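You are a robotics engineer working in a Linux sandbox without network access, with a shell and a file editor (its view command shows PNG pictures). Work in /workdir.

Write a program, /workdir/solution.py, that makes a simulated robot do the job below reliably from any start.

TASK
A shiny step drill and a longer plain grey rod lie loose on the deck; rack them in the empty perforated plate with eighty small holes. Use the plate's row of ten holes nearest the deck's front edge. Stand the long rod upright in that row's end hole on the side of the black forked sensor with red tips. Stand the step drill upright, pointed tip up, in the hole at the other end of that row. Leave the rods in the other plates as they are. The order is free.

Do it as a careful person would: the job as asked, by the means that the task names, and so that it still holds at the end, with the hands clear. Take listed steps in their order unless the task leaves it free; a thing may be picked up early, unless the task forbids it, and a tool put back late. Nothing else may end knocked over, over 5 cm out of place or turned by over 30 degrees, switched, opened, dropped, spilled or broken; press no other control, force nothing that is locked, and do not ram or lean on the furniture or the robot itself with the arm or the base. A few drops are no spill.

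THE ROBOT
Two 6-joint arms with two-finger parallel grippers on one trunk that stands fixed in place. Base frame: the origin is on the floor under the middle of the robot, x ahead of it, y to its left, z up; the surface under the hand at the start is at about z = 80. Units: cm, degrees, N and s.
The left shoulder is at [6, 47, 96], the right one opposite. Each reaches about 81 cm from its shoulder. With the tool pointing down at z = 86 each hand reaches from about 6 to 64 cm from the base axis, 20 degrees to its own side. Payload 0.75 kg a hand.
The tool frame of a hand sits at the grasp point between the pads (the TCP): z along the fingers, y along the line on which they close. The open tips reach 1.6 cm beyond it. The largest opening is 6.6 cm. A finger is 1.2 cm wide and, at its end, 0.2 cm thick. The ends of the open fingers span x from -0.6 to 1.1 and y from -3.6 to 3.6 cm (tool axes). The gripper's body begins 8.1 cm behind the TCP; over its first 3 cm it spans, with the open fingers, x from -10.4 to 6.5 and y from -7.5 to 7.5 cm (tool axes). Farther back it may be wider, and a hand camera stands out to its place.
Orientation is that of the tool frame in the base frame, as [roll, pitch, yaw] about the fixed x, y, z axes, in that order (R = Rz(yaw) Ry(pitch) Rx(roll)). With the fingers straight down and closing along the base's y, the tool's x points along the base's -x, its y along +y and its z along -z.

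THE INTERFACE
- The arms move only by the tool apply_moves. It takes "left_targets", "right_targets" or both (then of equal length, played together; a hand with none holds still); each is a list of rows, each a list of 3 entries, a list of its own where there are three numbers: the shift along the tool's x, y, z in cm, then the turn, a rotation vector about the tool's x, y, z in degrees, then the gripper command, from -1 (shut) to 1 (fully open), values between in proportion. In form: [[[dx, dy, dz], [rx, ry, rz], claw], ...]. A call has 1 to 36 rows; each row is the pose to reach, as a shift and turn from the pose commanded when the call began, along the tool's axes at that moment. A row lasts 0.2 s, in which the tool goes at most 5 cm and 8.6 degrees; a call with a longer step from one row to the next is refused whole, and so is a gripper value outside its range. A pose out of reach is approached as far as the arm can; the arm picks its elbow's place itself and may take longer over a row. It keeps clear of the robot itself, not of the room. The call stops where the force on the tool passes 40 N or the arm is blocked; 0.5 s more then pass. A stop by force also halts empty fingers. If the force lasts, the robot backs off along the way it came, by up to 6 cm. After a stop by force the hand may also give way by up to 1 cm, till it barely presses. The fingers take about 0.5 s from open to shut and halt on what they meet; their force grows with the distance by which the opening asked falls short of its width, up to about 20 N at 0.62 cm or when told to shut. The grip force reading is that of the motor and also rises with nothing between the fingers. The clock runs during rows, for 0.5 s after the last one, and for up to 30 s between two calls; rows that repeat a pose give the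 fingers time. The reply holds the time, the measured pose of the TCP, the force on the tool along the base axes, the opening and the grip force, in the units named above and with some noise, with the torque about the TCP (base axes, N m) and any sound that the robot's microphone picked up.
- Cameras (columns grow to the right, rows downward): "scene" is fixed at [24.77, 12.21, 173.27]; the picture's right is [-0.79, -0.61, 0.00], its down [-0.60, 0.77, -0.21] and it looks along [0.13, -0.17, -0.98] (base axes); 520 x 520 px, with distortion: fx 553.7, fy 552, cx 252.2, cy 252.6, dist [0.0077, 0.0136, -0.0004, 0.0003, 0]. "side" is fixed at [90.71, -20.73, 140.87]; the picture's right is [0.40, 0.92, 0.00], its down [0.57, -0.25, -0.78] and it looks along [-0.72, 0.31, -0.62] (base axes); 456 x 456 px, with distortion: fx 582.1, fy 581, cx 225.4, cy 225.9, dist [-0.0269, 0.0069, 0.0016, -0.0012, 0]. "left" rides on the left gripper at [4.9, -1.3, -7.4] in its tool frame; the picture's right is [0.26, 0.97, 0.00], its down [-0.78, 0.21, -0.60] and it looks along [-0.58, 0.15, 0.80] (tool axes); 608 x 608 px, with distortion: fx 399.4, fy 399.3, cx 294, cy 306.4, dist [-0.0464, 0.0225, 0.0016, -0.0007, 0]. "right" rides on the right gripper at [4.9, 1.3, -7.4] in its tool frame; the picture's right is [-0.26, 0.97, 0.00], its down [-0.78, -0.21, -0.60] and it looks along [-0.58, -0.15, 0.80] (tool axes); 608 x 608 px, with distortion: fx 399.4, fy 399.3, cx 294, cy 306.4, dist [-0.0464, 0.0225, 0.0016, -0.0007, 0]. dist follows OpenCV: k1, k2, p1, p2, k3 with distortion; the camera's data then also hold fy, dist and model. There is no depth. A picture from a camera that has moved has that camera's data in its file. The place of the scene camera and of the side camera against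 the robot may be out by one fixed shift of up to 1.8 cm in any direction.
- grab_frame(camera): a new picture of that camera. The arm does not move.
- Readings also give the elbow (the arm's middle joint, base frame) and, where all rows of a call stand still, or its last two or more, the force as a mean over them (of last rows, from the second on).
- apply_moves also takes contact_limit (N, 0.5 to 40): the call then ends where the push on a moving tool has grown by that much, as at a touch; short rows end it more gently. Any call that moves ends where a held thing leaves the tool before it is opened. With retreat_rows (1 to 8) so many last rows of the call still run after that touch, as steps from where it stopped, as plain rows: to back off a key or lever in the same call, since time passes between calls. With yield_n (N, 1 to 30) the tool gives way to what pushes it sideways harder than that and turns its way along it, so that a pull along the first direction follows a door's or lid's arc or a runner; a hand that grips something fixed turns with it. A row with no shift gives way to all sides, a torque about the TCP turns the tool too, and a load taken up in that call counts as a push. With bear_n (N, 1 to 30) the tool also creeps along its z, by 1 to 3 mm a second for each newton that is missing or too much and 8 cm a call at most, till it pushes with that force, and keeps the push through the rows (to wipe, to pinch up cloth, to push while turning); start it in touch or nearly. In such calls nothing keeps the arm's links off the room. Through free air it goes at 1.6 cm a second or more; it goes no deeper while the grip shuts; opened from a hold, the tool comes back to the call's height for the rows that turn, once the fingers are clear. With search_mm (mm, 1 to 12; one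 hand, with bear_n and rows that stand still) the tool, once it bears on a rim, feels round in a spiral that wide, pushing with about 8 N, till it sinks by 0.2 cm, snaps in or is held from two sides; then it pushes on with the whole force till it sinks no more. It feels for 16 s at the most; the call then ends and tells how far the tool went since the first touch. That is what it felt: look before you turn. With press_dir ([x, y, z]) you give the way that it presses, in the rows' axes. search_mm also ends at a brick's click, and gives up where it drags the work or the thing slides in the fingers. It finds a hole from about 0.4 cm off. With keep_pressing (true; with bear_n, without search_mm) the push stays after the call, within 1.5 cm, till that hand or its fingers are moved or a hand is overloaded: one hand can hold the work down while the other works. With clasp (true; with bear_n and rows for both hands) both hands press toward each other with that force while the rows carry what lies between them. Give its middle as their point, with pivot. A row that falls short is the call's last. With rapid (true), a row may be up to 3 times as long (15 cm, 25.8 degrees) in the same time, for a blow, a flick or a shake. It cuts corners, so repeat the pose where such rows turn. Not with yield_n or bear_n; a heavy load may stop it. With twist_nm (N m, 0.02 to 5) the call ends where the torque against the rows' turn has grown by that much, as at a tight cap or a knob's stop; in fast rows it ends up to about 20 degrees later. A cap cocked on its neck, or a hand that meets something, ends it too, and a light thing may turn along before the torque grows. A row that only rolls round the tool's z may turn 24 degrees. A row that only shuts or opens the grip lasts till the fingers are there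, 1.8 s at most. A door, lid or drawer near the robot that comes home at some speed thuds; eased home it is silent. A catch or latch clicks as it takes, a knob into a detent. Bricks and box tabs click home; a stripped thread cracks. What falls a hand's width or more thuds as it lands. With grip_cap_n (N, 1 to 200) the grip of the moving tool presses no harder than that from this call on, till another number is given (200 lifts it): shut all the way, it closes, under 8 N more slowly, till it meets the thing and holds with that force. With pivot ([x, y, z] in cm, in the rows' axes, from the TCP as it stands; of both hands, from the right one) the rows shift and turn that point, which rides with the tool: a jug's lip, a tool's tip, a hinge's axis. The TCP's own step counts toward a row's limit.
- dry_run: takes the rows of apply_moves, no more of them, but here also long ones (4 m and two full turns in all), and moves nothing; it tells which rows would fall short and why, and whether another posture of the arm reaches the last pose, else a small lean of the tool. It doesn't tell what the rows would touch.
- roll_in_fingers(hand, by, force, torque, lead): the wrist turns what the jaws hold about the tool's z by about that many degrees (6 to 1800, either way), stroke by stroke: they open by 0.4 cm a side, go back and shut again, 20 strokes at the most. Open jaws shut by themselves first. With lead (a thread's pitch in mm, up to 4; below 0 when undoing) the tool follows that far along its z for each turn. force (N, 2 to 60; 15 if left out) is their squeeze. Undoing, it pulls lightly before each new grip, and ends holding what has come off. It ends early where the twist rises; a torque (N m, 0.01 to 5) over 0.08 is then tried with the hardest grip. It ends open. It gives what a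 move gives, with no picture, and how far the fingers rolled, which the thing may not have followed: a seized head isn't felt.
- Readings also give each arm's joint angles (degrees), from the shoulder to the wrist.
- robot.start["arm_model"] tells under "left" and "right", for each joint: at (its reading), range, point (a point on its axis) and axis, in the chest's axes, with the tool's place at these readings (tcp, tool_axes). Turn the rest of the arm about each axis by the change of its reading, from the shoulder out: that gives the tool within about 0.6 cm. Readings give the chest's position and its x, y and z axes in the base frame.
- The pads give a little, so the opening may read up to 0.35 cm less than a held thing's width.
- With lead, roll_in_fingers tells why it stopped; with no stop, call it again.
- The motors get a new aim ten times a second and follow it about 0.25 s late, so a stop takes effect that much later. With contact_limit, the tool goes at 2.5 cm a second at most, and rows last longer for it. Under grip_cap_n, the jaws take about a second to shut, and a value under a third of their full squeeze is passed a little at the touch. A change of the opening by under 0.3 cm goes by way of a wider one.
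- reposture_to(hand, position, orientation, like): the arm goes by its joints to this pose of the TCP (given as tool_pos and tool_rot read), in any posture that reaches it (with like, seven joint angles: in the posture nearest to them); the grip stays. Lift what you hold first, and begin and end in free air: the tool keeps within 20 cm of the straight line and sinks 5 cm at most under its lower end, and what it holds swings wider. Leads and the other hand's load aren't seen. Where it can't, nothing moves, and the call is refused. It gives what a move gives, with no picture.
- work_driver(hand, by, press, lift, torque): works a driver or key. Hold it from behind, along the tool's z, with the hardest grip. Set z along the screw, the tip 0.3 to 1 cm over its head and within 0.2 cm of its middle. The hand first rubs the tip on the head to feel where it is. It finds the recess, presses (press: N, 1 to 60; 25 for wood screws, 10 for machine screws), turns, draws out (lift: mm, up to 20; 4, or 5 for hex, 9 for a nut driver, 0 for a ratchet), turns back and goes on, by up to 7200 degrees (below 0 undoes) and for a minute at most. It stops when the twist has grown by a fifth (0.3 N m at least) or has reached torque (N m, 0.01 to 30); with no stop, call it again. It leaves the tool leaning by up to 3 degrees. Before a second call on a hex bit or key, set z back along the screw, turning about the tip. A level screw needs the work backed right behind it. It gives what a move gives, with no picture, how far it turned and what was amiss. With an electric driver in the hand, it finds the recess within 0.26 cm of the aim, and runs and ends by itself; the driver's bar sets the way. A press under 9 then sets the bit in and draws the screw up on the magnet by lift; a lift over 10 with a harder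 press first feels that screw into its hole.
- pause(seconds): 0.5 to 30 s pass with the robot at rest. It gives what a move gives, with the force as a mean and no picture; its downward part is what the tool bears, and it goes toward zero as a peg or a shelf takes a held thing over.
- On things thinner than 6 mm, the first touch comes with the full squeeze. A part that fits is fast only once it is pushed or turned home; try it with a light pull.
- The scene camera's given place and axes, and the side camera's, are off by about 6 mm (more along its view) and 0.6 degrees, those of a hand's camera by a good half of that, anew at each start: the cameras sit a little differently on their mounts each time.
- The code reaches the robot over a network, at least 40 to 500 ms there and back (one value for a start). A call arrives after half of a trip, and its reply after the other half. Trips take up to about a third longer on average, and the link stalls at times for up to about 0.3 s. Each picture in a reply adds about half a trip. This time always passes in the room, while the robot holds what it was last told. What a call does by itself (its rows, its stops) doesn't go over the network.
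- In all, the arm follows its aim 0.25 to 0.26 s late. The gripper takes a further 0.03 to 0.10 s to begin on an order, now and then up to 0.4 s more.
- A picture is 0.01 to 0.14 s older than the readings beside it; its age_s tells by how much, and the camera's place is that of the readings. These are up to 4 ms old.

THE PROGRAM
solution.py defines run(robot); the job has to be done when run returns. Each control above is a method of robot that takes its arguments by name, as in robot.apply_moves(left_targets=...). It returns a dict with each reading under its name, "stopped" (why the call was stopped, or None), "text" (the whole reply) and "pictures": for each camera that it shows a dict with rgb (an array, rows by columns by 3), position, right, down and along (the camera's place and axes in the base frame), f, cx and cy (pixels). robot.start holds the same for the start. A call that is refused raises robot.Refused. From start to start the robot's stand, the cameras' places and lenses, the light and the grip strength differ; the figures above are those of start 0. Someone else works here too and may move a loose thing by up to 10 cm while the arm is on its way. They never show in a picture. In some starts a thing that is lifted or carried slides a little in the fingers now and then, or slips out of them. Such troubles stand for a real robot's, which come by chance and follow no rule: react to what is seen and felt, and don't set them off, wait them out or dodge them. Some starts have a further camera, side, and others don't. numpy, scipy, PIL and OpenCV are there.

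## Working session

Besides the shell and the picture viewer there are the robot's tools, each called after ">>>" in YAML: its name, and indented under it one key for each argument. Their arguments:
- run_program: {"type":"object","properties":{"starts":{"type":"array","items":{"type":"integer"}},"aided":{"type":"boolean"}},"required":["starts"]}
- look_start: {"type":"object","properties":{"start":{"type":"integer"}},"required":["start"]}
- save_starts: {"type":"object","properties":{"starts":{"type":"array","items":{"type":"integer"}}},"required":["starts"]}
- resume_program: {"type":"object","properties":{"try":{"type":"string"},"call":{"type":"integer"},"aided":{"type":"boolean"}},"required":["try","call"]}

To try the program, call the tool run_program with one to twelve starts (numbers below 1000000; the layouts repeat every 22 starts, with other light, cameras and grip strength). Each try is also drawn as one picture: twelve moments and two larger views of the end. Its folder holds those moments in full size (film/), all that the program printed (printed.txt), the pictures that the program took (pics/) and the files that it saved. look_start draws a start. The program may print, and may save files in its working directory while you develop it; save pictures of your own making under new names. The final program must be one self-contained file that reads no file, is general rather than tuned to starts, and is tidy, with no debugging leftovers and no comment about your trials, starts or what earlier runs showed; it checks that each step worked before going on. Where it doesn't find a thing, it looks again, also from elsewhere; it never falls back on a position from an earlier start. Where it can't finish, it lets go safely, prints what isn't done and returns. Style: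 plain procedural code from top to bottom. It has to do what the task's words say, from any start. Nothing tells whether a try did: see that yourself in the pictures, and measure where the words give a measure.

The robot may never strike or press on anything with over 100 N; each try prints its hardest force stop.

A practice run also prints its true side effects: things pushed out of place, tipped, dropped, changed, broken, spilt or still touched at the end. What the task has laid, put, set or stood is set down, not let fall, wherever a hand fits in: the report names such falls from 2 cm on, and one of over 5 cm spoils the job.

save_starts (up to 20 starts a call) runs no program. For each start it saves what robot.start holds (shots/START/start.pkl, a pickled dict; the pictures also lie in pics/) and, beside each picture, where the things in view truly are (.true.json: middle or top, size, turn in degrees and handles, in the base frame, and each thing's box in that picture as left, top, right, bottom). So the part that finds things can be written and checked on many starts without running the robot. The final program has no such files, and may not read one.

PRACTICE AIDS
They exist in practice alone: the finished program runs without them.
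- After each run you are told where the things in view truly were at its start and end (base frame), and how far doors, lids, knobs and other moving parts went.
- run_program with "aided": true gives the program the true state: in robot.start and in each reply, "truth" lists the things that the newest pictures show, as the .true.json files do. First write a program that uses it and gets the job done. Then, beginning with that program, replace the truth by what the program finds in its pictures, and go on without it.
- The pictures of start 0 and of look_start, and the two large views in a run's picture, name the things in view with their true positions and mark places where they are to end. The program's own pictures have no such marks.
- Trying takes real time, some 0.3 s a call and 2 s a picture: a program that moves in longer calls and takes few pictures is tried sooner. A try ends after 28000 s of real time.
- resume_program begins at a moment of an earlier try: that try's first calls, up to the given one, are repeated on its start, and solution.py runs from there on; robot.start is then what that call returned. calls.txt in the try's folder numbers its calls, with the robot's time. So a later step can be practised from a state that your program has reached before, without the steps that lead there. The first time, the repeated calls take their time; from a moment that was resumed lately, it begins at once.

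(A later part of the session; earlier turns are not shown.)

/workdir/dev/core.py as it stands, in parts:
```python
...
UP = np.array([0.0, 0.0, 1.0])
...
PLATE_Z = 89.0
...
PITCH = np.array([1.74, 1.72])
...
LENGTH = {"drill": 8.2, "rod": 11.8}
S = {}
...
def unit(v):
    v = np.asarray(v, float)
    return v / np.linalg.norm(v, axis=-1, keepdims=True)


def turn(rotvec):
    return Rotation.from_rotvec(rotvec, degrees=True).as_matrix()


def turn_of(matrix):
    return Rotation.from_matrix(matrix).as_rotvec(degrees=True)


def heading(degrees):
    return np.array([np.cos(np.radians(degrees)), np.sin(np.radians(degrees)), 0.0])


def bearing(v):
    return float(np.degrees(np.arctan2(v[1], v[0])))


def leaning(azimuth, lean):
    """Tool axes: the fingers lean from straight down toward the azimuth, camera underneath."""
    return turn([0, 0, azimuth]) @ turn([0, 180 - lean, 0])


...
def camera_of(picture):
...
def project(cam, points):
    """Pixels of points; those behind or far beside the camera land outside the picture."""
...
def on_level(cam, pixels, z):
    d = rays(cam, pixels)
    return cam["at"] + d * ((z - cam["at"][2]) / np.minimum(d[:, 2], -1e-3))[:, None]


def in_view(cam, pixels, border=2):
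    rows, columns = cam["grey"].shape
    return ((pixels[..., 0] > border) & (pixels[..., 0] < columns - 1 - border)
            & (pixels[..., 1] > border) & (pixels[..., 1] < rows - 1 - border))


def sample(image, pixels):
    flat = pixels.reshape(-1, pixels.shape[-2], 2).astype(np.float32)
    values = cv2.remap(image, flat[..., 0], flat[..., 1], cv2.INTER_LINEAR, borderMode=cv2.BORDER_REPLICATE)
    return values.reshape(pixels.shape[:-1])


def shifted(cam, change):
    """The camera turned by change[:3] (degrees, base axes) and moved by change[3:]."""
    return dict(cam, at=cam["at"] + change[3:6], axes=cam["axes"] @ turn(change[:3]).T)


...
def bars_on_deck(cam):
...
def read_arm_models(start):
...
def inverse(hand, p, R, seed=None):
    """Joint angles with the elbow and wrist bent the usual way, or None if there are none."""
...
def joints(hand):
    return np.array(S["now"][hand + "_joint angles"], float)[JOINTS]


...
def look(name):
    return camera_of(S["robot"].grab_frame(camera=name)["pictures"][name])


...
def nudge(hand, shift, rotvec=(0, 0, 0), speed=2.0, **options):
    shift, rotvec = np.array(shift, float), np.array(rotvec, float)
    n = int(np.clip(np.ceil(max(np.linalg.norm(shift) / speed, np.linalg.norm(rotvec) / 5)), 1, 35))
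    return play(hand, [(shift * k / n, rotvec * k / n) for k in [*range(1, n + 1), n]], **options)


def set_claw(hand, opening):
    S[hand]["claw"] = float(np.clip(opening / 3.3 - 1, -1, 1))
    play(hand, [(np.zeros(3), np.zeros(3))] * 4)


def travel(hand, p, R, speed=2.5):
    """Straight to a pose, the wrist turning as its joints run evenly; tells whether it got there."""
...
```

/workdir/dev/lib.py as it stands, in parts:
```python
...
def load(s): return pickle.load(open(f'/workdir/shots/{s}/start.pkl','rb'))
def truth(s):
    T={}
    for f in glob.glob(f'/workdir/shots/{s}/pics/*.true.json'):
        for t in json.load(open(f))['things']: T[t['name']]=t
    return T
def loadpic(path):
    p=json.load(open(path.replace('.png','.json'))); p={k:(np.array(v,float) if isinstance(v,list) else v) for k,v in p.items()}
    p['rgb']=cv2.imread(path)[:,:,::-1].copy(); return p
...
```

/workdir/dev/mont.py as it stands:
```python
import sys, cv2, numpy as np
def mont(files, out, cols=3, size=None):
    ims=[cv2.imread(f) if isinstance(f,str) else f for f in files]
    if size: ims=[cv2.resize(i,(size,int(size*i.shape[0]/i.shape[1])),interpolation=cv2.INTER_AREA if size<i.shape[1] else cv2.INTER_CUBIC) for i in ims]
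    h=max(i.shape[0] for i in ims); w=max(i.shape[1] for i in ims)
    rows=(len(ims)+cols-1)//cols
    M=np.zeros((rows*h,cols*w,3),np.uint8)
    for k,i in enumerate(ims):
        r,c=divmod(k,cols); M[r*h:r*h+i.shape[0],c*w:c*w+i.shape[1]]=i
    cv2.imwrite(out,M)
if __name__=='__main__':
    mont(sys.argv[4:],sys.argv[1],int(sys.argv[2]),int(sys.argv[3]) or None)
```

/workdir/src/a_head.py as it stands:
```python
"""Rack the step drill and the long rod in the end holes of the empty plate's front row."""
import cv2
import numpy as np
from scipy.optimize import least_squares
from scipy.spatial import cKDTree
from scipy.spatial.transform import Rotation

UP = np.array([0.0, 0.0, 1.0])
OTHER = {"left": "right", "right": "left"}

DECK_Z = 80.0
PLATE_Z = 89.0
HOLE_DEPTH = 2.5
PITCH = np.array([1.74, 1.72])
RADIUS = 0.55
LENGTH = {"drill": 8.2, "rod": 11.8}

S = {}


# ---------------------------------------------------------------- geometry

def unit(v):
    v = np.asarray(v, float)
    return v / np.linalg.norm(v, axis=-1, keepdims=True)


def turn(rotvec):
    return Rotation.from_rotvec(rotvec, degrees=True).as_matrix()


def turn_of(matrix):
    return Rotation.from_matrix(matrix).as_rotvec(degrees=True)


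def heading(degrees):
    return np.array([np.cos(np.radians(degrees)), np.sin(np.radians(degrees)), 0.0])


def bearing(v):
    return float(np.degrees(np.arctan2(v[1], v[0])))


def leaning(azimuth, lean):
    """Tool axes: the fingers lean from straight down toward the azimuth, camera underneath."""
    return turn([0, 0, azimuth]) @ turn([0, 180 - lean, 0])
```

```bash
cd /workdir; cat > dev/dbg.py <<'E'

import pickle, time
np.set_printoptions(precision=2,suppress=True,linewidth=170)
LOG=[]
class Spy:
    def __init__(s,r): s.r=r; s.start=r.start; s.Refused=r.Refused
    def __getattr__(s,n):
        f=getattr(s.r,n)
        def g(**k):
            r=f(**k); LOG.append((n,k,r)); return r
        return g
def show(hand,tag=''):
    r=S['now']; print(tag,hand,'t',r['clock'],r[hand+'_tool_pos'],r[hand+'_tool_rot'],'F',r[hand+'_wrist_force'],'gap',r[hand+'_finger_gap'],r[hand+'_grip_force'],'q',joints(hand),r['stopped'])
def dump(): pickle.dump(LOG,open('log.pkl','wb'))
E
cat > dev/p1.py <<'E'
G=np.array([0.2,0,1.1])
def pickR(foot,t): 
    t=np.radians(t); z=foot*np.cos(t)-UP*np.sin(t); x=foot*np.sin(t)+UP*np.cos(t); return np.c_[x,np.cross(z,x),z]
def pick(hand,kind,guess,L):
    foot=heading(0); p=np.array(guess)+foot*(LENGTH[kind]/2-L)
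    for h in (11,6):
        R=pickR(foot,60)
        print(travel(hand,p-R@G+h*UP,R)); show(hand,'look')
        cam=look(hand); bars=[b for b in bars_on_deck(cam) if abs(b['length']/LENGTH[kind]-1)<0.15]
        print(bars); b=bars[0]
        k=LENGTH[kind]/b['length']; mid=cam['at']+k*(b['middle']-cam['at'])
        foot=b['to_foot'] if kind=='drill' else b['to_foot']*np.sign(b['to_foot'][0])
        p=mid+foot*(LENGTH[kind]/2-L); print('grip at',p)
    R=pickR(foot,60); set_claw(hand,3.6)
    travel(hand,p-R@G+1.5*UP,R); show(hand,'low'); look(hand)
    nudge(hand,[0,0,-3.5],speed=0.25,contact_limit=5); show(hand,'touch'); print(S['now']['text'][:300]); look(hand)
    set_claw(hand,0); show(hand,'shut'); look(hand)
    nudge(hand,[0,0,10],speed=1.0); show(hand,'lift'); look(hand)
def run(robot):
    robot=Spy(robot); S['robot']=robot; S['now']=robot.start; read_arm_models(robot.start)
    try:
        T={t['name']:t for t in robot.start['truth']}
        h10=np.array(T['plate D row 1 hole 10']['top'])+2.5*UP; h1=np.array(T['plate D row 1 hole 1']['top'])+2.5*UP
        travel('left',np.array([36,24,106.]),leaning(-20,0))
        pick('right','drill',T['step drill']['centre'],5.0)
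        R=leaning(-20,60)
        travel('right',np.array([40,h10[1]+2,101.]),R); show('right','turned'); look('right')
        travel('right',h10+9*UP-R@G,R); show('right','hover'); look('right')
        Ro=leaning(-90,38); c=np.array([4.9,-1.3,-7.4])
        for az in (-90,-85,-80,-75,-70,-65):
            Ro=leaning(az+5,40); po=h10-heading(az)*22+13*UP-Ro@c
            if inverse('left',po,Ro) is not None: break
        print('obs',az,po); travel('left',po,Ro); show('left','obs'); look('left')
        for dz in (-2,-1):
            nudge('right',[0,0,dz],speed=0.5); show('right','down'); look('right'); look('left')
        look('scene')
    finally: dump()
E
cat dev/core.py dev/dbg.py dev/p1.py > solution.py
```

```text
(no output)
```

>>> run_program:
  starts: [0]
  aided: true

```text
start 0: the program ran to its end; ended at 40 s after 30 calls; force stops 0; side effects: drill is still touched; picture: runs/006_start0/film.png
truly, at the start (base frame, cm): long carbide rod middle [30.6, 10.0, 80.5], turned -90.0 degrees; plate D row 1 hole 1 top [56.2, 8.3, 86.5], turned -89.0 degrees; step drill middle [32.4, -8.0, 80.5], turned -90.0 degrees; plate D row 1 hole 10 top [56.4, -7.2, 86.5], turned -89.0 degrees; eighty-hole perforated plate middle [62.4, 0.6, 87.6], turned -89.0 degrees; jaws drawer middle [40.2, 23.5, 68.7], slid to 0.0 (shut 0.0, open 42.0); green start button middle [48.6, -38.5, 85.0], slid to -0.0 (shut 0.0, open 0.4)
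truly, at the end (base frame, cm): long carbide rod middle [30.6, 10.0, 80.5], turned -90.0 degrees; plate D row 1 hole 1 top [56.2, 8.3, 86.5], turned -89.0 degrees; step drill middle [56.0, -6.7, 93.5], turned 71.0 degrees; plate D row 1 hole 10 top [56.4, -7.2, 86.5], turned -89.0 degrees; eighty-hole perforated plate middle [62.4, 0.6, 87.6], turned -89.0 degrees; thin carbide rod middle [78.8, 6.1, 90.7], turned -53.0 degrees; thin carbide rod middle [78.8, 4.4, 90.7], turned -16.0 degrees; thin carbide rod middle [78.8, 7.8, 90.7], turned -90.0 degrees; thin carbide rod middle [78.8, 2.7, 90.7], turned 21.0 degrees; thin carbide rod middle [78.7, 1.0, 90.7], turned 58.0 degrees; thin carbide rod middle [78.6, -5.9, 90.7], turned -154.0 degrees; thin carbide rod middle [78.6, -7.6, 90.7], turned -117.0 degrees; thin carbide rod middle [78.6, -4.2, 90.7], turned 169.0 degrees; thin carbide rod middle [78.7, -0.8, 90.7], turned 95.0 degrees; thin carbide rod middle [78.7, -2.5, 90.7], turned 132.0 degrees; thin carbide rod middle [80.6, 7.8, 90.7], turned -90.0 degrees
truly, parts that move: jaws drawer slides from 0 (shut) to 420 (open) mm: 0 at the start, 0 to 0 on the way, 0 at the end; green start button slides from 0 (shut) to 4 (open) mm: -0 at the start, -0 to -0 on the way, -0 at the end; black stop button slides from 0 (shut) to 4 (open) mm: -0 at the start, -0 to -0 on the way, -0 at the end; blue count clear button slides from 0 (shut) to 4 (open) mm: -0 at the start, -0 to -0 on the way, -0 at the end; collets drawer slides from 0 (shut) to 420 (open) mm: 0 at the start, 0 to 0 on the way, 0 at the end; narrow cupboard door turns from 0 (shut) to 100 (open) degrees: 0 at the start, 0 to 0 on the way, 0 at the end
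3.14, -8.45, 80.55]), 'to_foot': array([ 1.  , -0.08,  0.  ]), 'length': np.float64(8.099999999999971), 'flutes': np.float32(7.3810043), 'contrast': np.float32(34.69923)}, {'middle': array([25.76,  9.77, 80.55]), 'to_foot': array([-0.47,  0.88, -0.  ]), 'length': np.float64(9.399999999999967), 'flutes': np.float32(1.4733729), 'contrast': np.float32(18.490618)}]
grip at [32.26 -8.37 80.29]
True
look right t 10.1 [31.48, -8.16, 87.19] [-180.0, -30.2, -3.4] F [0.0, 3.0, 6.2] gap 6.6 0.1 q [ 68.6  23.5 100.3 -37.2  52.4 -85.7] None
[{'middle': array([33.27, -8.34, 80.55]), 'to_foot': array([ 1.  , -0.07,  0.  ]), 'length': np.float64(8.14999999999997), 'flutes': np.float32(8.334035), 'contrast': np.float32(42.015438)}]
grip at [32.38 -8.27 80.46]
low right t 13.1 [31.62, -8.17, 83.01] [179.9, -30.3, -3.9] F [0.2, 3.0, 6.6] gap 3.6 0.0 q [ 68.5  28.4 101.6 -40.5  47.9 -80.3] None
touch right t 15.5 [31.65, -8.12, 81.81] [-179.9, -30.4, -4.1] F [-2.0, -4.0, -0.4] gap 3.62 1.0 q [ 68.5  30.  101.8 -41.8  46.5 -78.4] stopped in row 8 (right hand): the force on the tool changed by as much as was asked; the commanded pose now lies on the row's line, as far along as the tool got
clock: 15.5
left_tool_pos: [35.98, 23.85, 105.55]
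left_tool_rot: [180.0, -0.8, 160.2]
left_wrist_force: [-0.5, 0.7, -1.0]
left_moment: [-0.12, 0.05, -0.01]
left_finger_gap: 6.6
left_grip_force: 0.0
left_joint angles: [37.6, 4.2, 0.0, 85.7, 0.2, 90.9, 17.7]
left_elbow: [12.51, 42.01, 125.51]
right_to
shut right t 17.3 [31.64, -8.12, 81.82] [-179.9, -30.4, -4.2] F [-1.8, -3.7, -0.1] gap 0.99 20.0 q [ 68.5  30.  101.8 -41.7  46.6 -78.4] None
lift right t 20.3 [31.51, -8.56, 90.24] [177.9, -29.7, -3.2] F [-0.1, -0.7, -10.4] gap 0.99 19.9 q [ 68.5  21.   97.4 -34.4  58.7 -90.3] None
turned right t 29.2 [40.02, -5.08, 102.09] [177.7, 60.9, 157.7] F [0.2, 4.6, 4.2] gap 0.99 20.3 q [ 69.8  33.6  67.8 -61.4  84.1 101. ] None
hover right t 31.5 [55.44, -6.99, 98.17] [-179.1, 59.5, 160.4] F [-18.1, -23.4, -2.4] gap 0.99 19.9 q [ 54.1  50.4  43.8 -59.5  74.7  85.3] None
obs -85 [57.24  6.56 99.48]
obs left t 35.8 [57.04, 6.56, 99.48] [-179.7, 39.6, 100.1] F [-25.0, 13.1, -5.0] gap 6.6 0.1 q [ 29.7  48.9  34.   31.1  72.2 -53.4] None
down right t 37.7 [55.54, -6.86, 96.61] [179.5, 59.6, 159.3] F [0.2, 4.9, 4.7] gap 0.99 19.8 q [ 54.1  51.   45.6 -60.1  73.   88. ] None
down right t 39.3 [55.56, -6.83, 95.63] [179.5, 59.6, 159.4] F [1.5, 4.4, 4.5] gap 0.99 19.2 q [ 54.1  51.6  46.5 -60.5  72.3  89.2] None
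```

```bash
cd /workdir; R=$(ls -d runs/* | tail -1); cd $R/pics; ls *.png; python3 /workdir/dev/mont.py /workdir/dev/m1.png 4 400 $(ls *.png | grep -v ^000 | tail -13 | head -12)
```

```text
000_left.png
000_right.png
000_scene.png
000_side.png
005_right.png
007_right.png
011_right.png
013_right.png
016_right.png
018_right.png
023_right.png
026_right.png
028_left.png
031_right.png
032_left.png
034_right.png
035_left.png
036_scene.png
```

View /workdir/dev/m1.png

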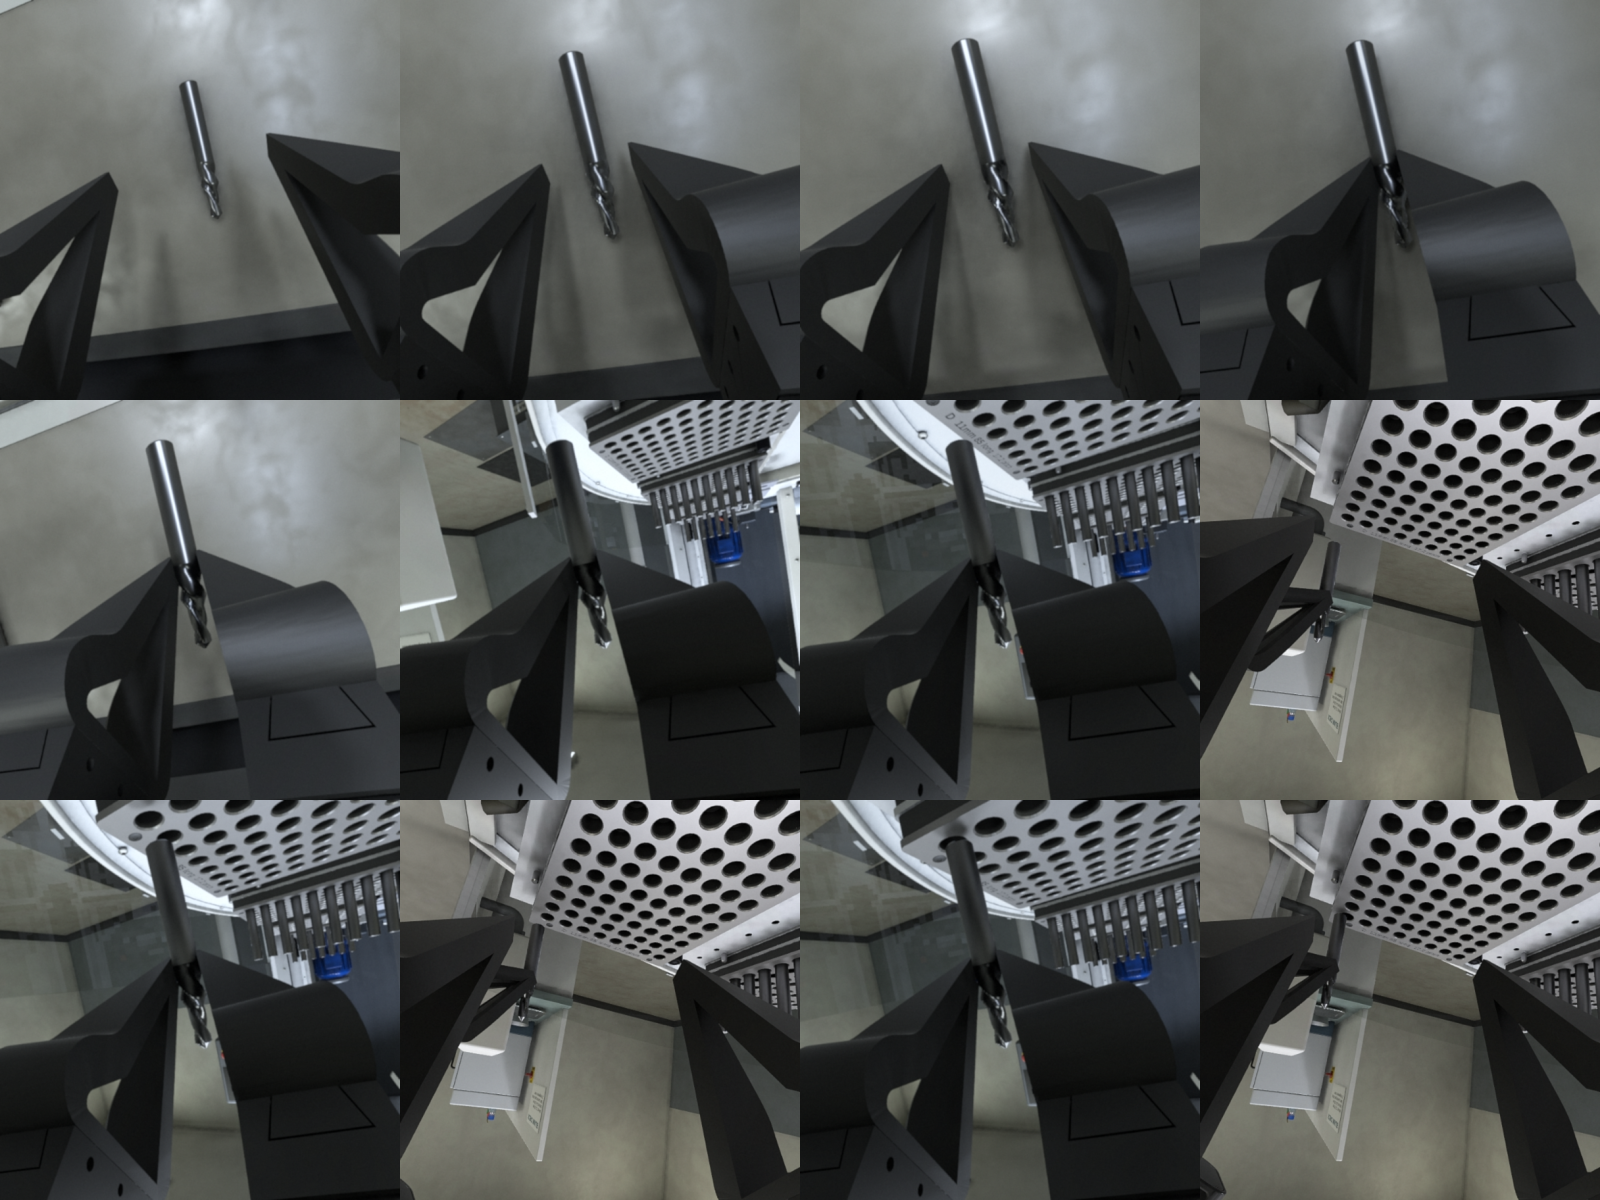

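```bash
cd /workdir; cat > dev/t12.py <<'E'
import sys; sys.path.insert(0,'/workdir/dev')
import cv2, numpy as np; from mont import mont
R='runs/006_start0/pics/'
def crop(f,u,v,w,h,k): 
    im=cv2.imread(R+f)[v:v+h,u:u+w]; return cv2.resize(im,None,fx=k,fy=k,interpolation=cv2.INTER_CUBIC)
mont([crop('018_right.png',190,20,160,260,3),crop('034_right.png',170,20,160,260,3),crop('035_left.png',170,140,96,156,5)],'dev/m1.png',3)
E
python3 dev/t12.py
```

```text
(no output)
```

View /workdir/dev/m1.png

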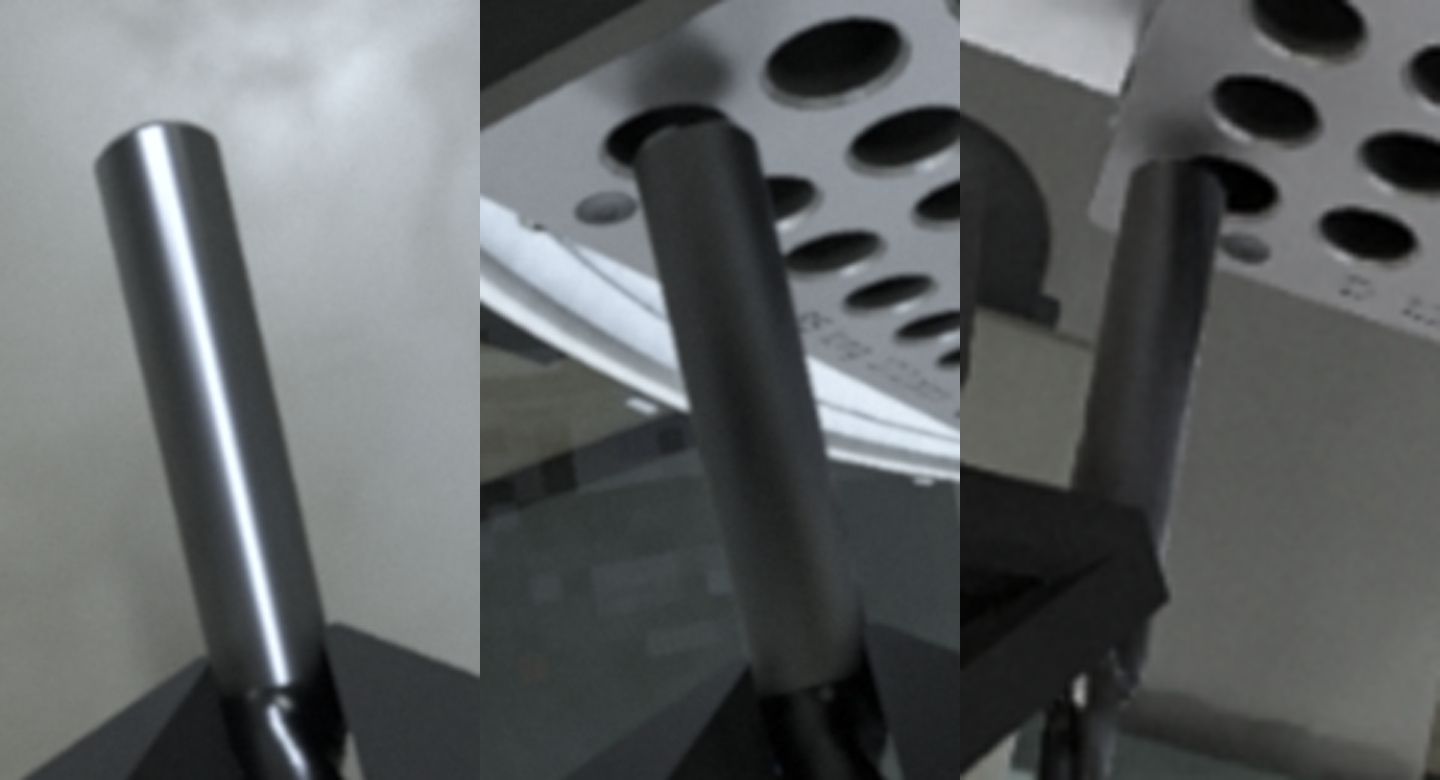

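```bash
cd /workdir; cat > src/e_plate.py <<'E'
# ---------------------------------------------------------------- the plate

GRID = np.array([(i, j) for i in range(8) for j in range(10)])


def hole_at(plate, cells):
    """Top of the holes (row from the front, column from the right)."""
    return plate["corner"] + (np.asarray(cells, float) * PITCH) @ plate["axes"][:2]


def dark_ovals(cam):
    """Rows of column, row, short and long diameter of the dark oval spots."""
    grey = cv2.GaussianBlur(cam["grey"], (0, 0), 0.6)
    found = []
    for level in (0.42, 0.56, 0.72):
        for size in (61, 15):
            ground = cv2.morphologyEx(grey, cv2.MORPH_CLOSE, np.ones((size, size), np.uint8))
            for outline in cv2.findContours((grey < level * ground).astype(np.uint8),
                                            cv2.RETR_LIST, cv2.CHAIN_APPROX_NONE)[0]:
                area = -cv2.contourArea(outline, True)
                if not 10 <= len(outline) <= 260 or area < 8 or not in_view(cam, outline, 0).all():
                    continue
                (u, v), (w, h), _ = cv2.fitEllipse(outline)
                if 0.9 < area / (np.pi * w * h / 4 + 1e-9) < 1.06 and cv2.arcLength(outline, True) < 2.0 * (w + h) + 2:
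                    same = [f for f in found if abs(f[0] - u) < 0.4 * w and abs(f[1] - v) < 0.4 * w]
                    if all(h > 1.25 * f[3] for f in same):
                        found = [f for f in found if f not in same] + [(u, v, w + 1, h + 1)]
    return np.array(found).reshape(-1, 4)


def lattices(cam, ovals):
    """Groups of ovals that lie on a square grid of the plate's pitch: (cells, pixels) of each."""
    if len(ovals) < 10:
        return []
    flat = on_level(cam, ovals[:, :2], PLATE_Z)
    size = ovals[:, 3] / cam["K"][0, 0] * ((flat - cam["at"]) @ cam["axes"][2])
    keep = (size > 0.7) & (size < 2.3)
    ovals, flat = ovals[keep], flat[keep, :2]
    groups, used = [], np.zeros(len(flat), bool)
    tree = cKDTree(flat)
    for seed in np.argsort(-ovals[:, 2]):
        d = flat - flat[seed]
        n = np.linalg.norm(d, axis=1) / PITCH[0]
        near = [k for k in np.argsort(n)[1:9] if 0.6 < n[k] < 1.5]
        if used[seed] or len(near) < 3:
            continue
        ahead, aside = (d[max(near, key=lambda k: abs(d[k, c]) / n[k])] for c in (0, 1))
        if abs(unit(ahead)[0]) < 0.85 or abs(unit(aside)[1]) < 0.85:
            continue
        cells, queue = {(0, 0): seed}, [((0, 0), ahead * np.sign(ahead[0]), aside * np.sign(aside[1]))]
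        while queue:
            (i, j), ahead, aside = queue.pop(0)
            for di, dj in ((1, 0), (-1, 0), (0, 1), (0, -1)):
                miss, k = tree.query(flat[cells[i, j]] + di * ahead + dj * aside)
                if (i + di, j + dj) not in cells and miss < 0.2 * PITCH[0] and k not in cells.values():
                    cells[i + di, j + dj] = k
                    step = flat[k] - flat[cells[i, j]]
                    queue.append(((i + di, j + dj), (ahead + step * di) / 2 if di else ahead,
                                  (aside + step * dj) / 2 if dj else aside))
        members = list(cells.values())
        if len(cells) >= 10 and np.ptp(list(cells), axis=0).min() >= 2:
            used[members] = True
            groups.append((np.array(list(cells)), ovals[members, :2]))
    return groups


def spot_pixels(cam, holes):
    """Where the dark middles of holes show; the chamfer and perspective pull them toward the camera."""
    d = holes - cam["at"]
    level = np.linalg.norm(d[:, :2], axis=1) + 1e-6
    hidden = 0.08 * level / np.maximum(-d[:, 2], 1.0)
    pull = (hidden + np.minimum(hidden, 0.08)) / 2 + 0.36 * level / (d * d).sum(1)
    return project(cam, holes - (pull / level)[:, None] * d * [1, 1, 0])


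def fit_camera(cam, holes, pixels):
    def misses(change):
        return np.r_[(spot_pixels(shifted(cam, change), holes) - pixels).ravel(), change * 0.02]
    rough = least_squares(misses, np.zeros(6), loss="soft_l1", f_scale=1.0)
    return shifted(cam, least_squares(misses, rough.x, loss="cauchy", f_scale=0.4).x)


def hole_likeness(cam, plate, cells):
    """For each cell how much darker its middle is than the darkest of its corners; NaN out of view."""
    corners = np.array([(0.5, 0.5), (0.5, -0.5), (-0.5, 0.5), (-0.5, -0.5)])
    middle = spot_pixels(cam, hole_at(plate, cells))
    around = project(cam, hole_at(plate, cells[:, None] + corners))
    rim = np.sort(sample(cam["grey"], around), axis=1)[:, 1]
    likeness = np.clip(1 - (sample(cam["grey"], middle) + 12) / (rim + 12), 0, 0.5) * 2
    return np.where(in_view(cam, middle) & in_view(cam, around).all(1), likeness, np.nan)


def placements(cam, plate, cells, pixels):
    """The camera's true pose for each way the 8 by 10 holes can cover a lattice, with its evidence."""
    cells = cells - np.round(cells.mean(0) - [3.5, 4.5]).astype(int)
    slide = (hole_at(plate, cells) - on_level(cam, pixels, PLATE_Z)).mean(0)
    fitted = fit_camera(dict(cam, at=cam["at"] + slide), hole_at(plate, cells), pixels)
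    wide = np.array([(i, j) for i in range(-4, 12) for j in range(-5, 15)])
    evidence = np.nan_to_num(hole_likeness(fitted, plate, wide) - 0.25).reshape(16, 20)
    return [(evidence[i:i + 8, j:j + 10].sum(),
             dict(fitted, at=fitted["at"] - hole_at(plate, (i - 4, j - 5)) + plate["corner"]))
            for i in range(9) for j in range(11)]


def located(cam, plate, doubt):
    """The camera with its pose measured against the plate, or None; doubt is that of its given place."""
    ovals = dark_ovals(cam)
    options = [(score - (np.linalg.norm(option["at"] - cam["at"]) / doubt) ** 2 / 2, option)
               for cells, pixels in sorted(lattices(cam, ovals), key=lambda g: -len(g[0]))[:3]
               for score, option in placements(cam, plate, cells, pixels)]
    if not options:
        return None
    score, best = max(options, key=lambda option: option[0])
    rival = max(s for s, option in options if np.linalg.norm(option["at"] - best["at"]) > 1.2)
    if score < 6 or score - rival < 1.0:
        return None
    holes = hole_at(plate, GRID)
    for reach in (3.0, 1.5):
        miss, k = cKDTree(ovals[:, :2]).query(spot_pixels(best, holes))
        matched = miss < reach
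        if matched.sum() < 10:
            return None
        best = fit_camera(best, holes[matched], ovals[k[matched], :2])
    return dict(best, matched=int(matched.sum()), rms=float(np.sqrt(np.mean(miss[matched] ** 2))), margin=score - rival)


def plate_as_seen(cam, true_cam, plate):
    """The plate's pose in the base frame if the camera's given pose is believed."""
    flat = on_level(cam, project(true_cam, hole_at(plate, GRID[:30])), PLATE_Z)
    yaw = bearing(flat[9::10].mean(0) - flat[0::10].mean(0)) - 90
    seen = {"corner": np.zeros(3), "axes": turn([0, 0, yaw]).T}
    return dict(seen, corner=(flat - hole_at(seen, GRID[:30])).mean(0))


def empty_plate(cam):
    """The plate that shows eighty open holes in this picture, or None."""
    model = {"corner": np.array([0, 0, PLATE_Z]), "axes": np.eye(3)}
    for cells, pixels in lattices(cam, dark_ovals(cam)):
        if len(cells) >= 40:
            true_cam = max(placements(cam, model, cells, pixels), key=lambda option: option[0])[1]
            is_open = (np.nan_to_num(hole_likeness(true_cam, model, GRID)) > 0.3).reshape(8, 10)
            if is_open.sum() >= 70 and is_open.sum(0).min() >= 4 and is_open.sum(1).min() >= 5:
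                return plate_as_seen(cam, true_cam, model)
    return None


E
cat src/a_head.py src/b_cam.py src/c_deck.py src/d_arm.py src/e_plate.py > dev/core.py
cat > dev/t13.py <<'E'
import sys,time,pickle; sys.path.insert(0,'/workdir/dev')
from lib import load,truth
from core import *
np.set_printoptions(precision=2,suppress=True,linewidth=170)
for s in range(22):
    d=load(s); T=truth(s); h=np.array(T['plate D row 1 hole 10']['top'])+2.5*UP
    plate={'corner':h,'axes':turn([0,0,0.85]).T}
    o=[]
    for c in d['pictures']:
        cam=camera_of(d['pictures'][c]); p=empty_plate(cam); l=located(cam,plate,1.5)
        o.append('%s %s %s'%(c,None if p is None else '%.1f,%.1f,%.1f'%(*(p['corner']-h)[:2],bearing(p['axes'][0])), None if l is None else '[%.1f n%d r%.2f m%.0f]'%(np.linalg.norm(l['at']-cam['at']),l['matched'],l['rms'],l['margin'])))
    print(s,' | '.join(o))
plate={'corner':np.array([56.43,-7.2,89]),'axes':turn([0,0,0.85]).T}
import glob
from lib import loadpic
for f in sorted(glob.glob('runs/00[46]_start0/pics/*.png')):
    cam=camera_of(loadpic(f)); t=time.time(); l=located(cam,plate,1.5)
    if l is not None: print(f[5:8],f[-13:],l['at']-cam['at'],turn_of(l['axes'].T@cam['axes']),l['matched'],'%.2f %.1f %.2fs'%(l['rms'],l['margin'],time.time()-t))
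    else: print(f[5:8],f[-13:],None)
E
time python3 dev/t13.py
```

```text
0 scene -0.0,-0.3,1.2 [0.9 n80 r0.15 m3] | right None None | left None [0.8 n41 r0.19 m2] | side None [2.0 n64 r0.16 m2]
1 scene 1.2,0.3,0.8 [1.0 n78 r0.11 m3] | right None None | left None [0.6 n23 r0.22 m3] | side 0.3,-0.1,0.7 [0.5 n80 r0.13 m5]
2 scene -0.7,0.7,0.7 [1.2 n76 r0.11 m2] | right None None | left None [1.2 n40 r0.25 m3] | side 0.1,0.2,0.9 [0.9 n80 r0.16 m5]
3 scene -0.7,-0.7,0.5 [1.0 n80 r0.11 m2] | right None None | left None [1.2 n27 r0.25 m3] | side -1.4,0.5,0.6 [1.3 n80 r0.13 m4]
4 scene -0.2,-0.2,0.4 [1.1 n80 r0.16 m8] | right None [0.5 n68 r0.31 m1] | left None [0.8 n32 r0.30 m3] | side -0.4,0.5,0.7 [1.3 n79 r0.13 m7]
5 scene None None | right None [1.2 n63 r0.28 m1] | left None [1.1 n21 r0.31 m2] | side 0.2,0.7,0.5 [1.3 n80 r0.14 m4]
6 scene None [1.5 n55 r0.13 m2] | right None [1.2 n65 r0.18 m1] | left None [0.7 n65 r0.21 m1] | side -0.8,-1.0,0.7 [1.2 n80 r0.14 m7]
7 scene 0.4,-0.2,1.0 None | right None None | left None [0.9 n43 r0.26 m2] | side None [0.8 n59 r0.10 m2]
8 scene 0.6,0.2,0.7 None | right None [0.5 n68 r0.25 m2] | left None None | side None [1.6 n60 r0.16 m3]
9 scene 0.5,0.5,1.1 [1.4 n80 r0.16 m3] | right None [0.6 n26 r0.25 m2] | left None None | side -0.9,1.0,0.9 [1.5 n80 r0.15 m3]
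10 scene 0.5,-0.6,1.3 [0.6 n80 r0.16 m4] | right None None | left None [0.9 n27 r0.34 m3] | side None None
11 scene None [1.4 n72 r0.12 m3] | right None None | left None [0.5 n66 r0.25 m2] | side -0.1,-0.8,0.8 [0.7 n80 r0.14 m5]
12 scene 0.1,-0.3,1.5 [1.2 n80 r0.12 m5] | right None [1.1 n66 r0.26 m1] | left None [1.0 n45 r0.31 m3] | side 0.5,0.0,0.7 [0.4 n80 r0.13 m3]
13 scene 0.1,-0.2,1.4 [0.8 n80 r0.14 m2] | right None None | left None [1.4 n36 r0.17 m1] | side -0.5,-0.2,1.0 [1.5 n77 r0.14 m6]
14 scene None [2.4 n67 r0.11 m3] | right None [1.1 n20 r0.25 m2] | left None None | side None [1.6 n62 r0.11 m2]
15 scene 0.5,-0.1,0.3 [1.6 n80 r0.10 m5] | right None [0.3 n36 r0.20 m2] | left None [0.4 n72 r0.19 m3] | side -0.3,-0.6,0.6 [0.9 n80 r0.14 m7]
16 scene 0.3,-0.4,0.2 [1.0 n80 r0.14 m3] | right None [0.3 n30 r0.31 m2] | left None [0.6 n35 r0.29 m2] | side None [1.2 n71 r0.15 m5]
17 scene -0.6,0.0,1.0 [0.9 n80 r0.12 m2] | right None None | left None [0.5 n63 r0.21 m2] | side -0.8,-1.5,0.8 [1.0 n80 r0.16 m5]
18 scene 0.5,0.3,0.2 [1.1 n80 r0.14 m1] | right None [0.5 n39 r0.33 m2] | left None [0.6 n33 r0.32 m2] | side None [1.8 n68 r0.15 m3]
19 scene None [3.4 n49 r0.12 m4] | right None [1.1 n59 r0.28 m1] | left None None | side -1.6,-2.1,0.7 [1.5 n80 r0.15 m3]
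20 scene None [3.3 n50 r0.13 m2] | right 1.4,-1.7,-4.3 [1.3 n80 r0.19 m8] | left None [0.7 n47 r0.28 m3] | side -1.1,1.9,0.8 [1.3 n78 r0.16 m7]
21 scene -0.6,-0.6,1.2 [1.0 n80 r0.15 m5] | right None None | left None [1.2 n20 r0.22 m2] | side -1.0,-1.6,1.0 [1.3 n80 r0.14 m6]
004 /000_left.png [ 0.07 -0.75 -0.15] [ 1.58 -4.24  2.5 ] 41 0.19 1.7 0.08s
004 000_right.png None
004 000_scene.png [ 0.51 -0.34 -0.72] [ 0.41  0.03 -0.15] 80 0.15 3.4 0.09s
004 /000_side.png [ 1.73  0.33 -1.05] [-0.06 -0.3   0.11] 64 0.16 1.7 0.08s
004 /002_left.png [-0.09 -0.88 -0.1 ] [ 1.95 -3.83  2.87] 77 0.14 4.4 0.10s
004 004_right.png [-0.92  0.27  0.47] [ 2.51 -0.74  3.11] 59 0.30 2.0 0.08s
004 005_scene.png [ 0.51 -0.29 -0.75] [ 0.38  0.02 -0.17] 75 0.15 3.9 0.10s
004 007_right.png None
004 009_right.png [-0.94  0.13  0.4 ] [ 2.45 -0.99  3.27] 77 0.18 6.0 0.08s
004 /012_left.png [-0.35 -1.09  0.  ] [ 1.56 -3.35  3.48] 73 0.11 5.6 0.09s
004 /014_left.png [-0.43 -1.06  0.16] [ 1.03 -2.67  1.68] 64 0.19 3.5 0.09s
004 /016_left.png [-0.69 -1.1   0.26] [ 0.27 -1.92  0.  ] 74 0.20 5.0 0.10s
004 /018_left.png [-0.96 -1.17  0.34] [-0.62 -1.04 -1.76] 69 0.36 7.4 0.10s
004 /021_left.png [-1.36 -1.47  0.31] [-0.83 -0.86 -2.65] 53 0.46 4.2 0.13s
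004 023_right.png None
004 /024_side.png None
004 025_scene.png [ 0.52 -0.21 -0.78] [ 0.33  0.02 -0.17] 60 0.16 3.6 0.08s
006 /000_left.png [ 0.07 -0.75 -0.15] [ 1.58 -4.24  2.5 ] 41 0.19 1.7 0.08s
006 000_right.png None
006 000_scene.png [ 0.51 -0.34 -0.72] [ 0.41  0.03 -0.15] 80 0.15 3.4 0.09s
006 /000_side.png [ 1.73  0.33 -1.05] [-0.06 -0.3   0.11] 64 0.16 1.7 0.07s
006 005_right.png None
006 007_right.png None
006 011_right.png None
006 013_right.png None
006 016_right.png None
006 018_right.png None
006 023_right.png [-1.51  0.54 -0.47] [-1.54  1.86  3.87] 58 0.18 5.3 0.08s
006 026_right.png [-1.36  0.47 -0.33] [-1.31  1.19  4.05] 26 0.27 2.8 0.07s
006 /028_left.png [-0.72 -0.83 -0.01] [ 2.31 -0.6   2.43] 67 0.16 2.0 0.09s
006 031_right.png [-1.36  0.49 -0.36] [-1.22  1.29  4.18] 35 0.31 2.6 0.08s
006 /032_left.png [-0.71 -0.83 -0.01] [ 2.31 -0.59  2.41] 67 0.18 2.0 0.19s
006 034_right.png [-1.35  0.46 -0.36] [-1.23  1.32  4.19] 38 0.34 2.6 0.10s
006 /035_left.png [-0.72 -0.83 -0.02] [ 2.3  -0.58  2.42] 66 0.17 1.1 0.09s
006 036_scene.png [ 0.65 -0.36 -0.68] [ 0.44  0.12 -0.16] 42 0.14 1.5 0.08s
real	0m17.060s
user	0m14.016s
sys	0m1.072s
```

```bash
cd /workdir; cat > dev/t14.py <<'E'
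import sys,time,pickle; sys.path.insert(0,'/workdir/dev')
from lib import loadpic
from core import *
np.set_printoptions(precision=1,suppress=True,linewidth=170)
plate={'corner':np.array([56.43,-7.2,89]),'axes':turn([0,0,0.85]).T}
for f in ('000_scene','035_left'):
    cam=camera_of(loadpic(f'runs/006_start0/pics/{f}.png')); l=located(cam,plate,1.5)
    wide = np.array([(i, j) for i in range(-2, 10) for j in range(-2, 12)])
    print(hole_likeness(l,plate,wide).reshape(12,14))
E
python3 dev/t14.py
```

```text
[[0.  0.  0.2 0.  0.  0.  0.  0.  0.  0.  0.  0.1 0.  0.2]
 [0.  0.2 1.  0.8 0.8 0.8 0.8 0.7 0.6 0.8 0.7 0.6 0.  0. ]
 [0.  0.1 1.  1.  1.  1.  1.  1.  1.  1.  1.  1.  0.  0. ]
 [0.  0.1 1.  1.  1.  1.  1.  1.  1.  1.  1.  1.  0.  0. ]
 [0.  0.1 1.  1.  1.  1.  1.  1.  1.  1.  1.  1.  0.  0. ]
 [0.  0.  1.  1.  1.  1.  1.  1.  1.  1.  1.  1.  0.  0. ]
 [0.  0.  1.  1.  1.  1.  1.  1.  1.  1.  1.  1.  0.  0. ]
 [0.  0.  1.  1.  1.  1.  1.  1.  1.  1.  1.  1.  0.  0.7]
 [0.  0.  1.  1.  1.  1.  1.  1.  1.  1.  1.  1.  0.  0.4]
 [0.  0.  1.  1.  1.  1.  1.  1.  1.  1.  1.  1.  0.  0.4]
 [0.  0.  1.  0.2 0.2 0.3 0.3 0.1 0.1 0.1 0.1 0.1 0.1 0.5]
 [0.  0.  0.  0.  0.  0.  0.  0.  0.  0.  0.  0.  0.  0.5]]
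[[0.  0.  0.  0.  0.6 0.  0.  nan nan nan nan nan nan nan]
 [0.3 0.  0.  0.  0.2 1.  0.5 0.8 nan nan nan nan nan nan]
 [1.  0.9 1.  1.  1.  1.  1.  1.  1.  nan nan nan nan nan]
 [0.  0.  1.  1.  1.  1.  1.  1.  1.  nan nan nan nan nan]
 [0.  0.  1.  1.  1.  1.  1.  1.  1.  1.  nan nan nan nan]
 [0.  0.  1.  1.  1.  1.  1.  1.  1.  1.  nan nan nan nan]
 [0.  0.  1.  1.  1.  1.  1.  1.  1.  1.  1.  nan nan nan]
 [0.  0.  1.  1.  1.  1.  1.  1.  1.  1.  1.  nan nan nan]
 [0.  0.  1.  1.  1.  1.  1.  1.  1.  1.  nan nan nan nan]
 [0.  0.  1.  1.  1.  1.  1.  1.  1.  1.  nan nan nan nan]
 [0.  0.  1.  0.  0.  0.  0.  0.  0.  nan nan nan nan nan]
 [0.  0.  0.  0.  0.  0.  0.  0.  nan nan nan nan nan nan]]
```

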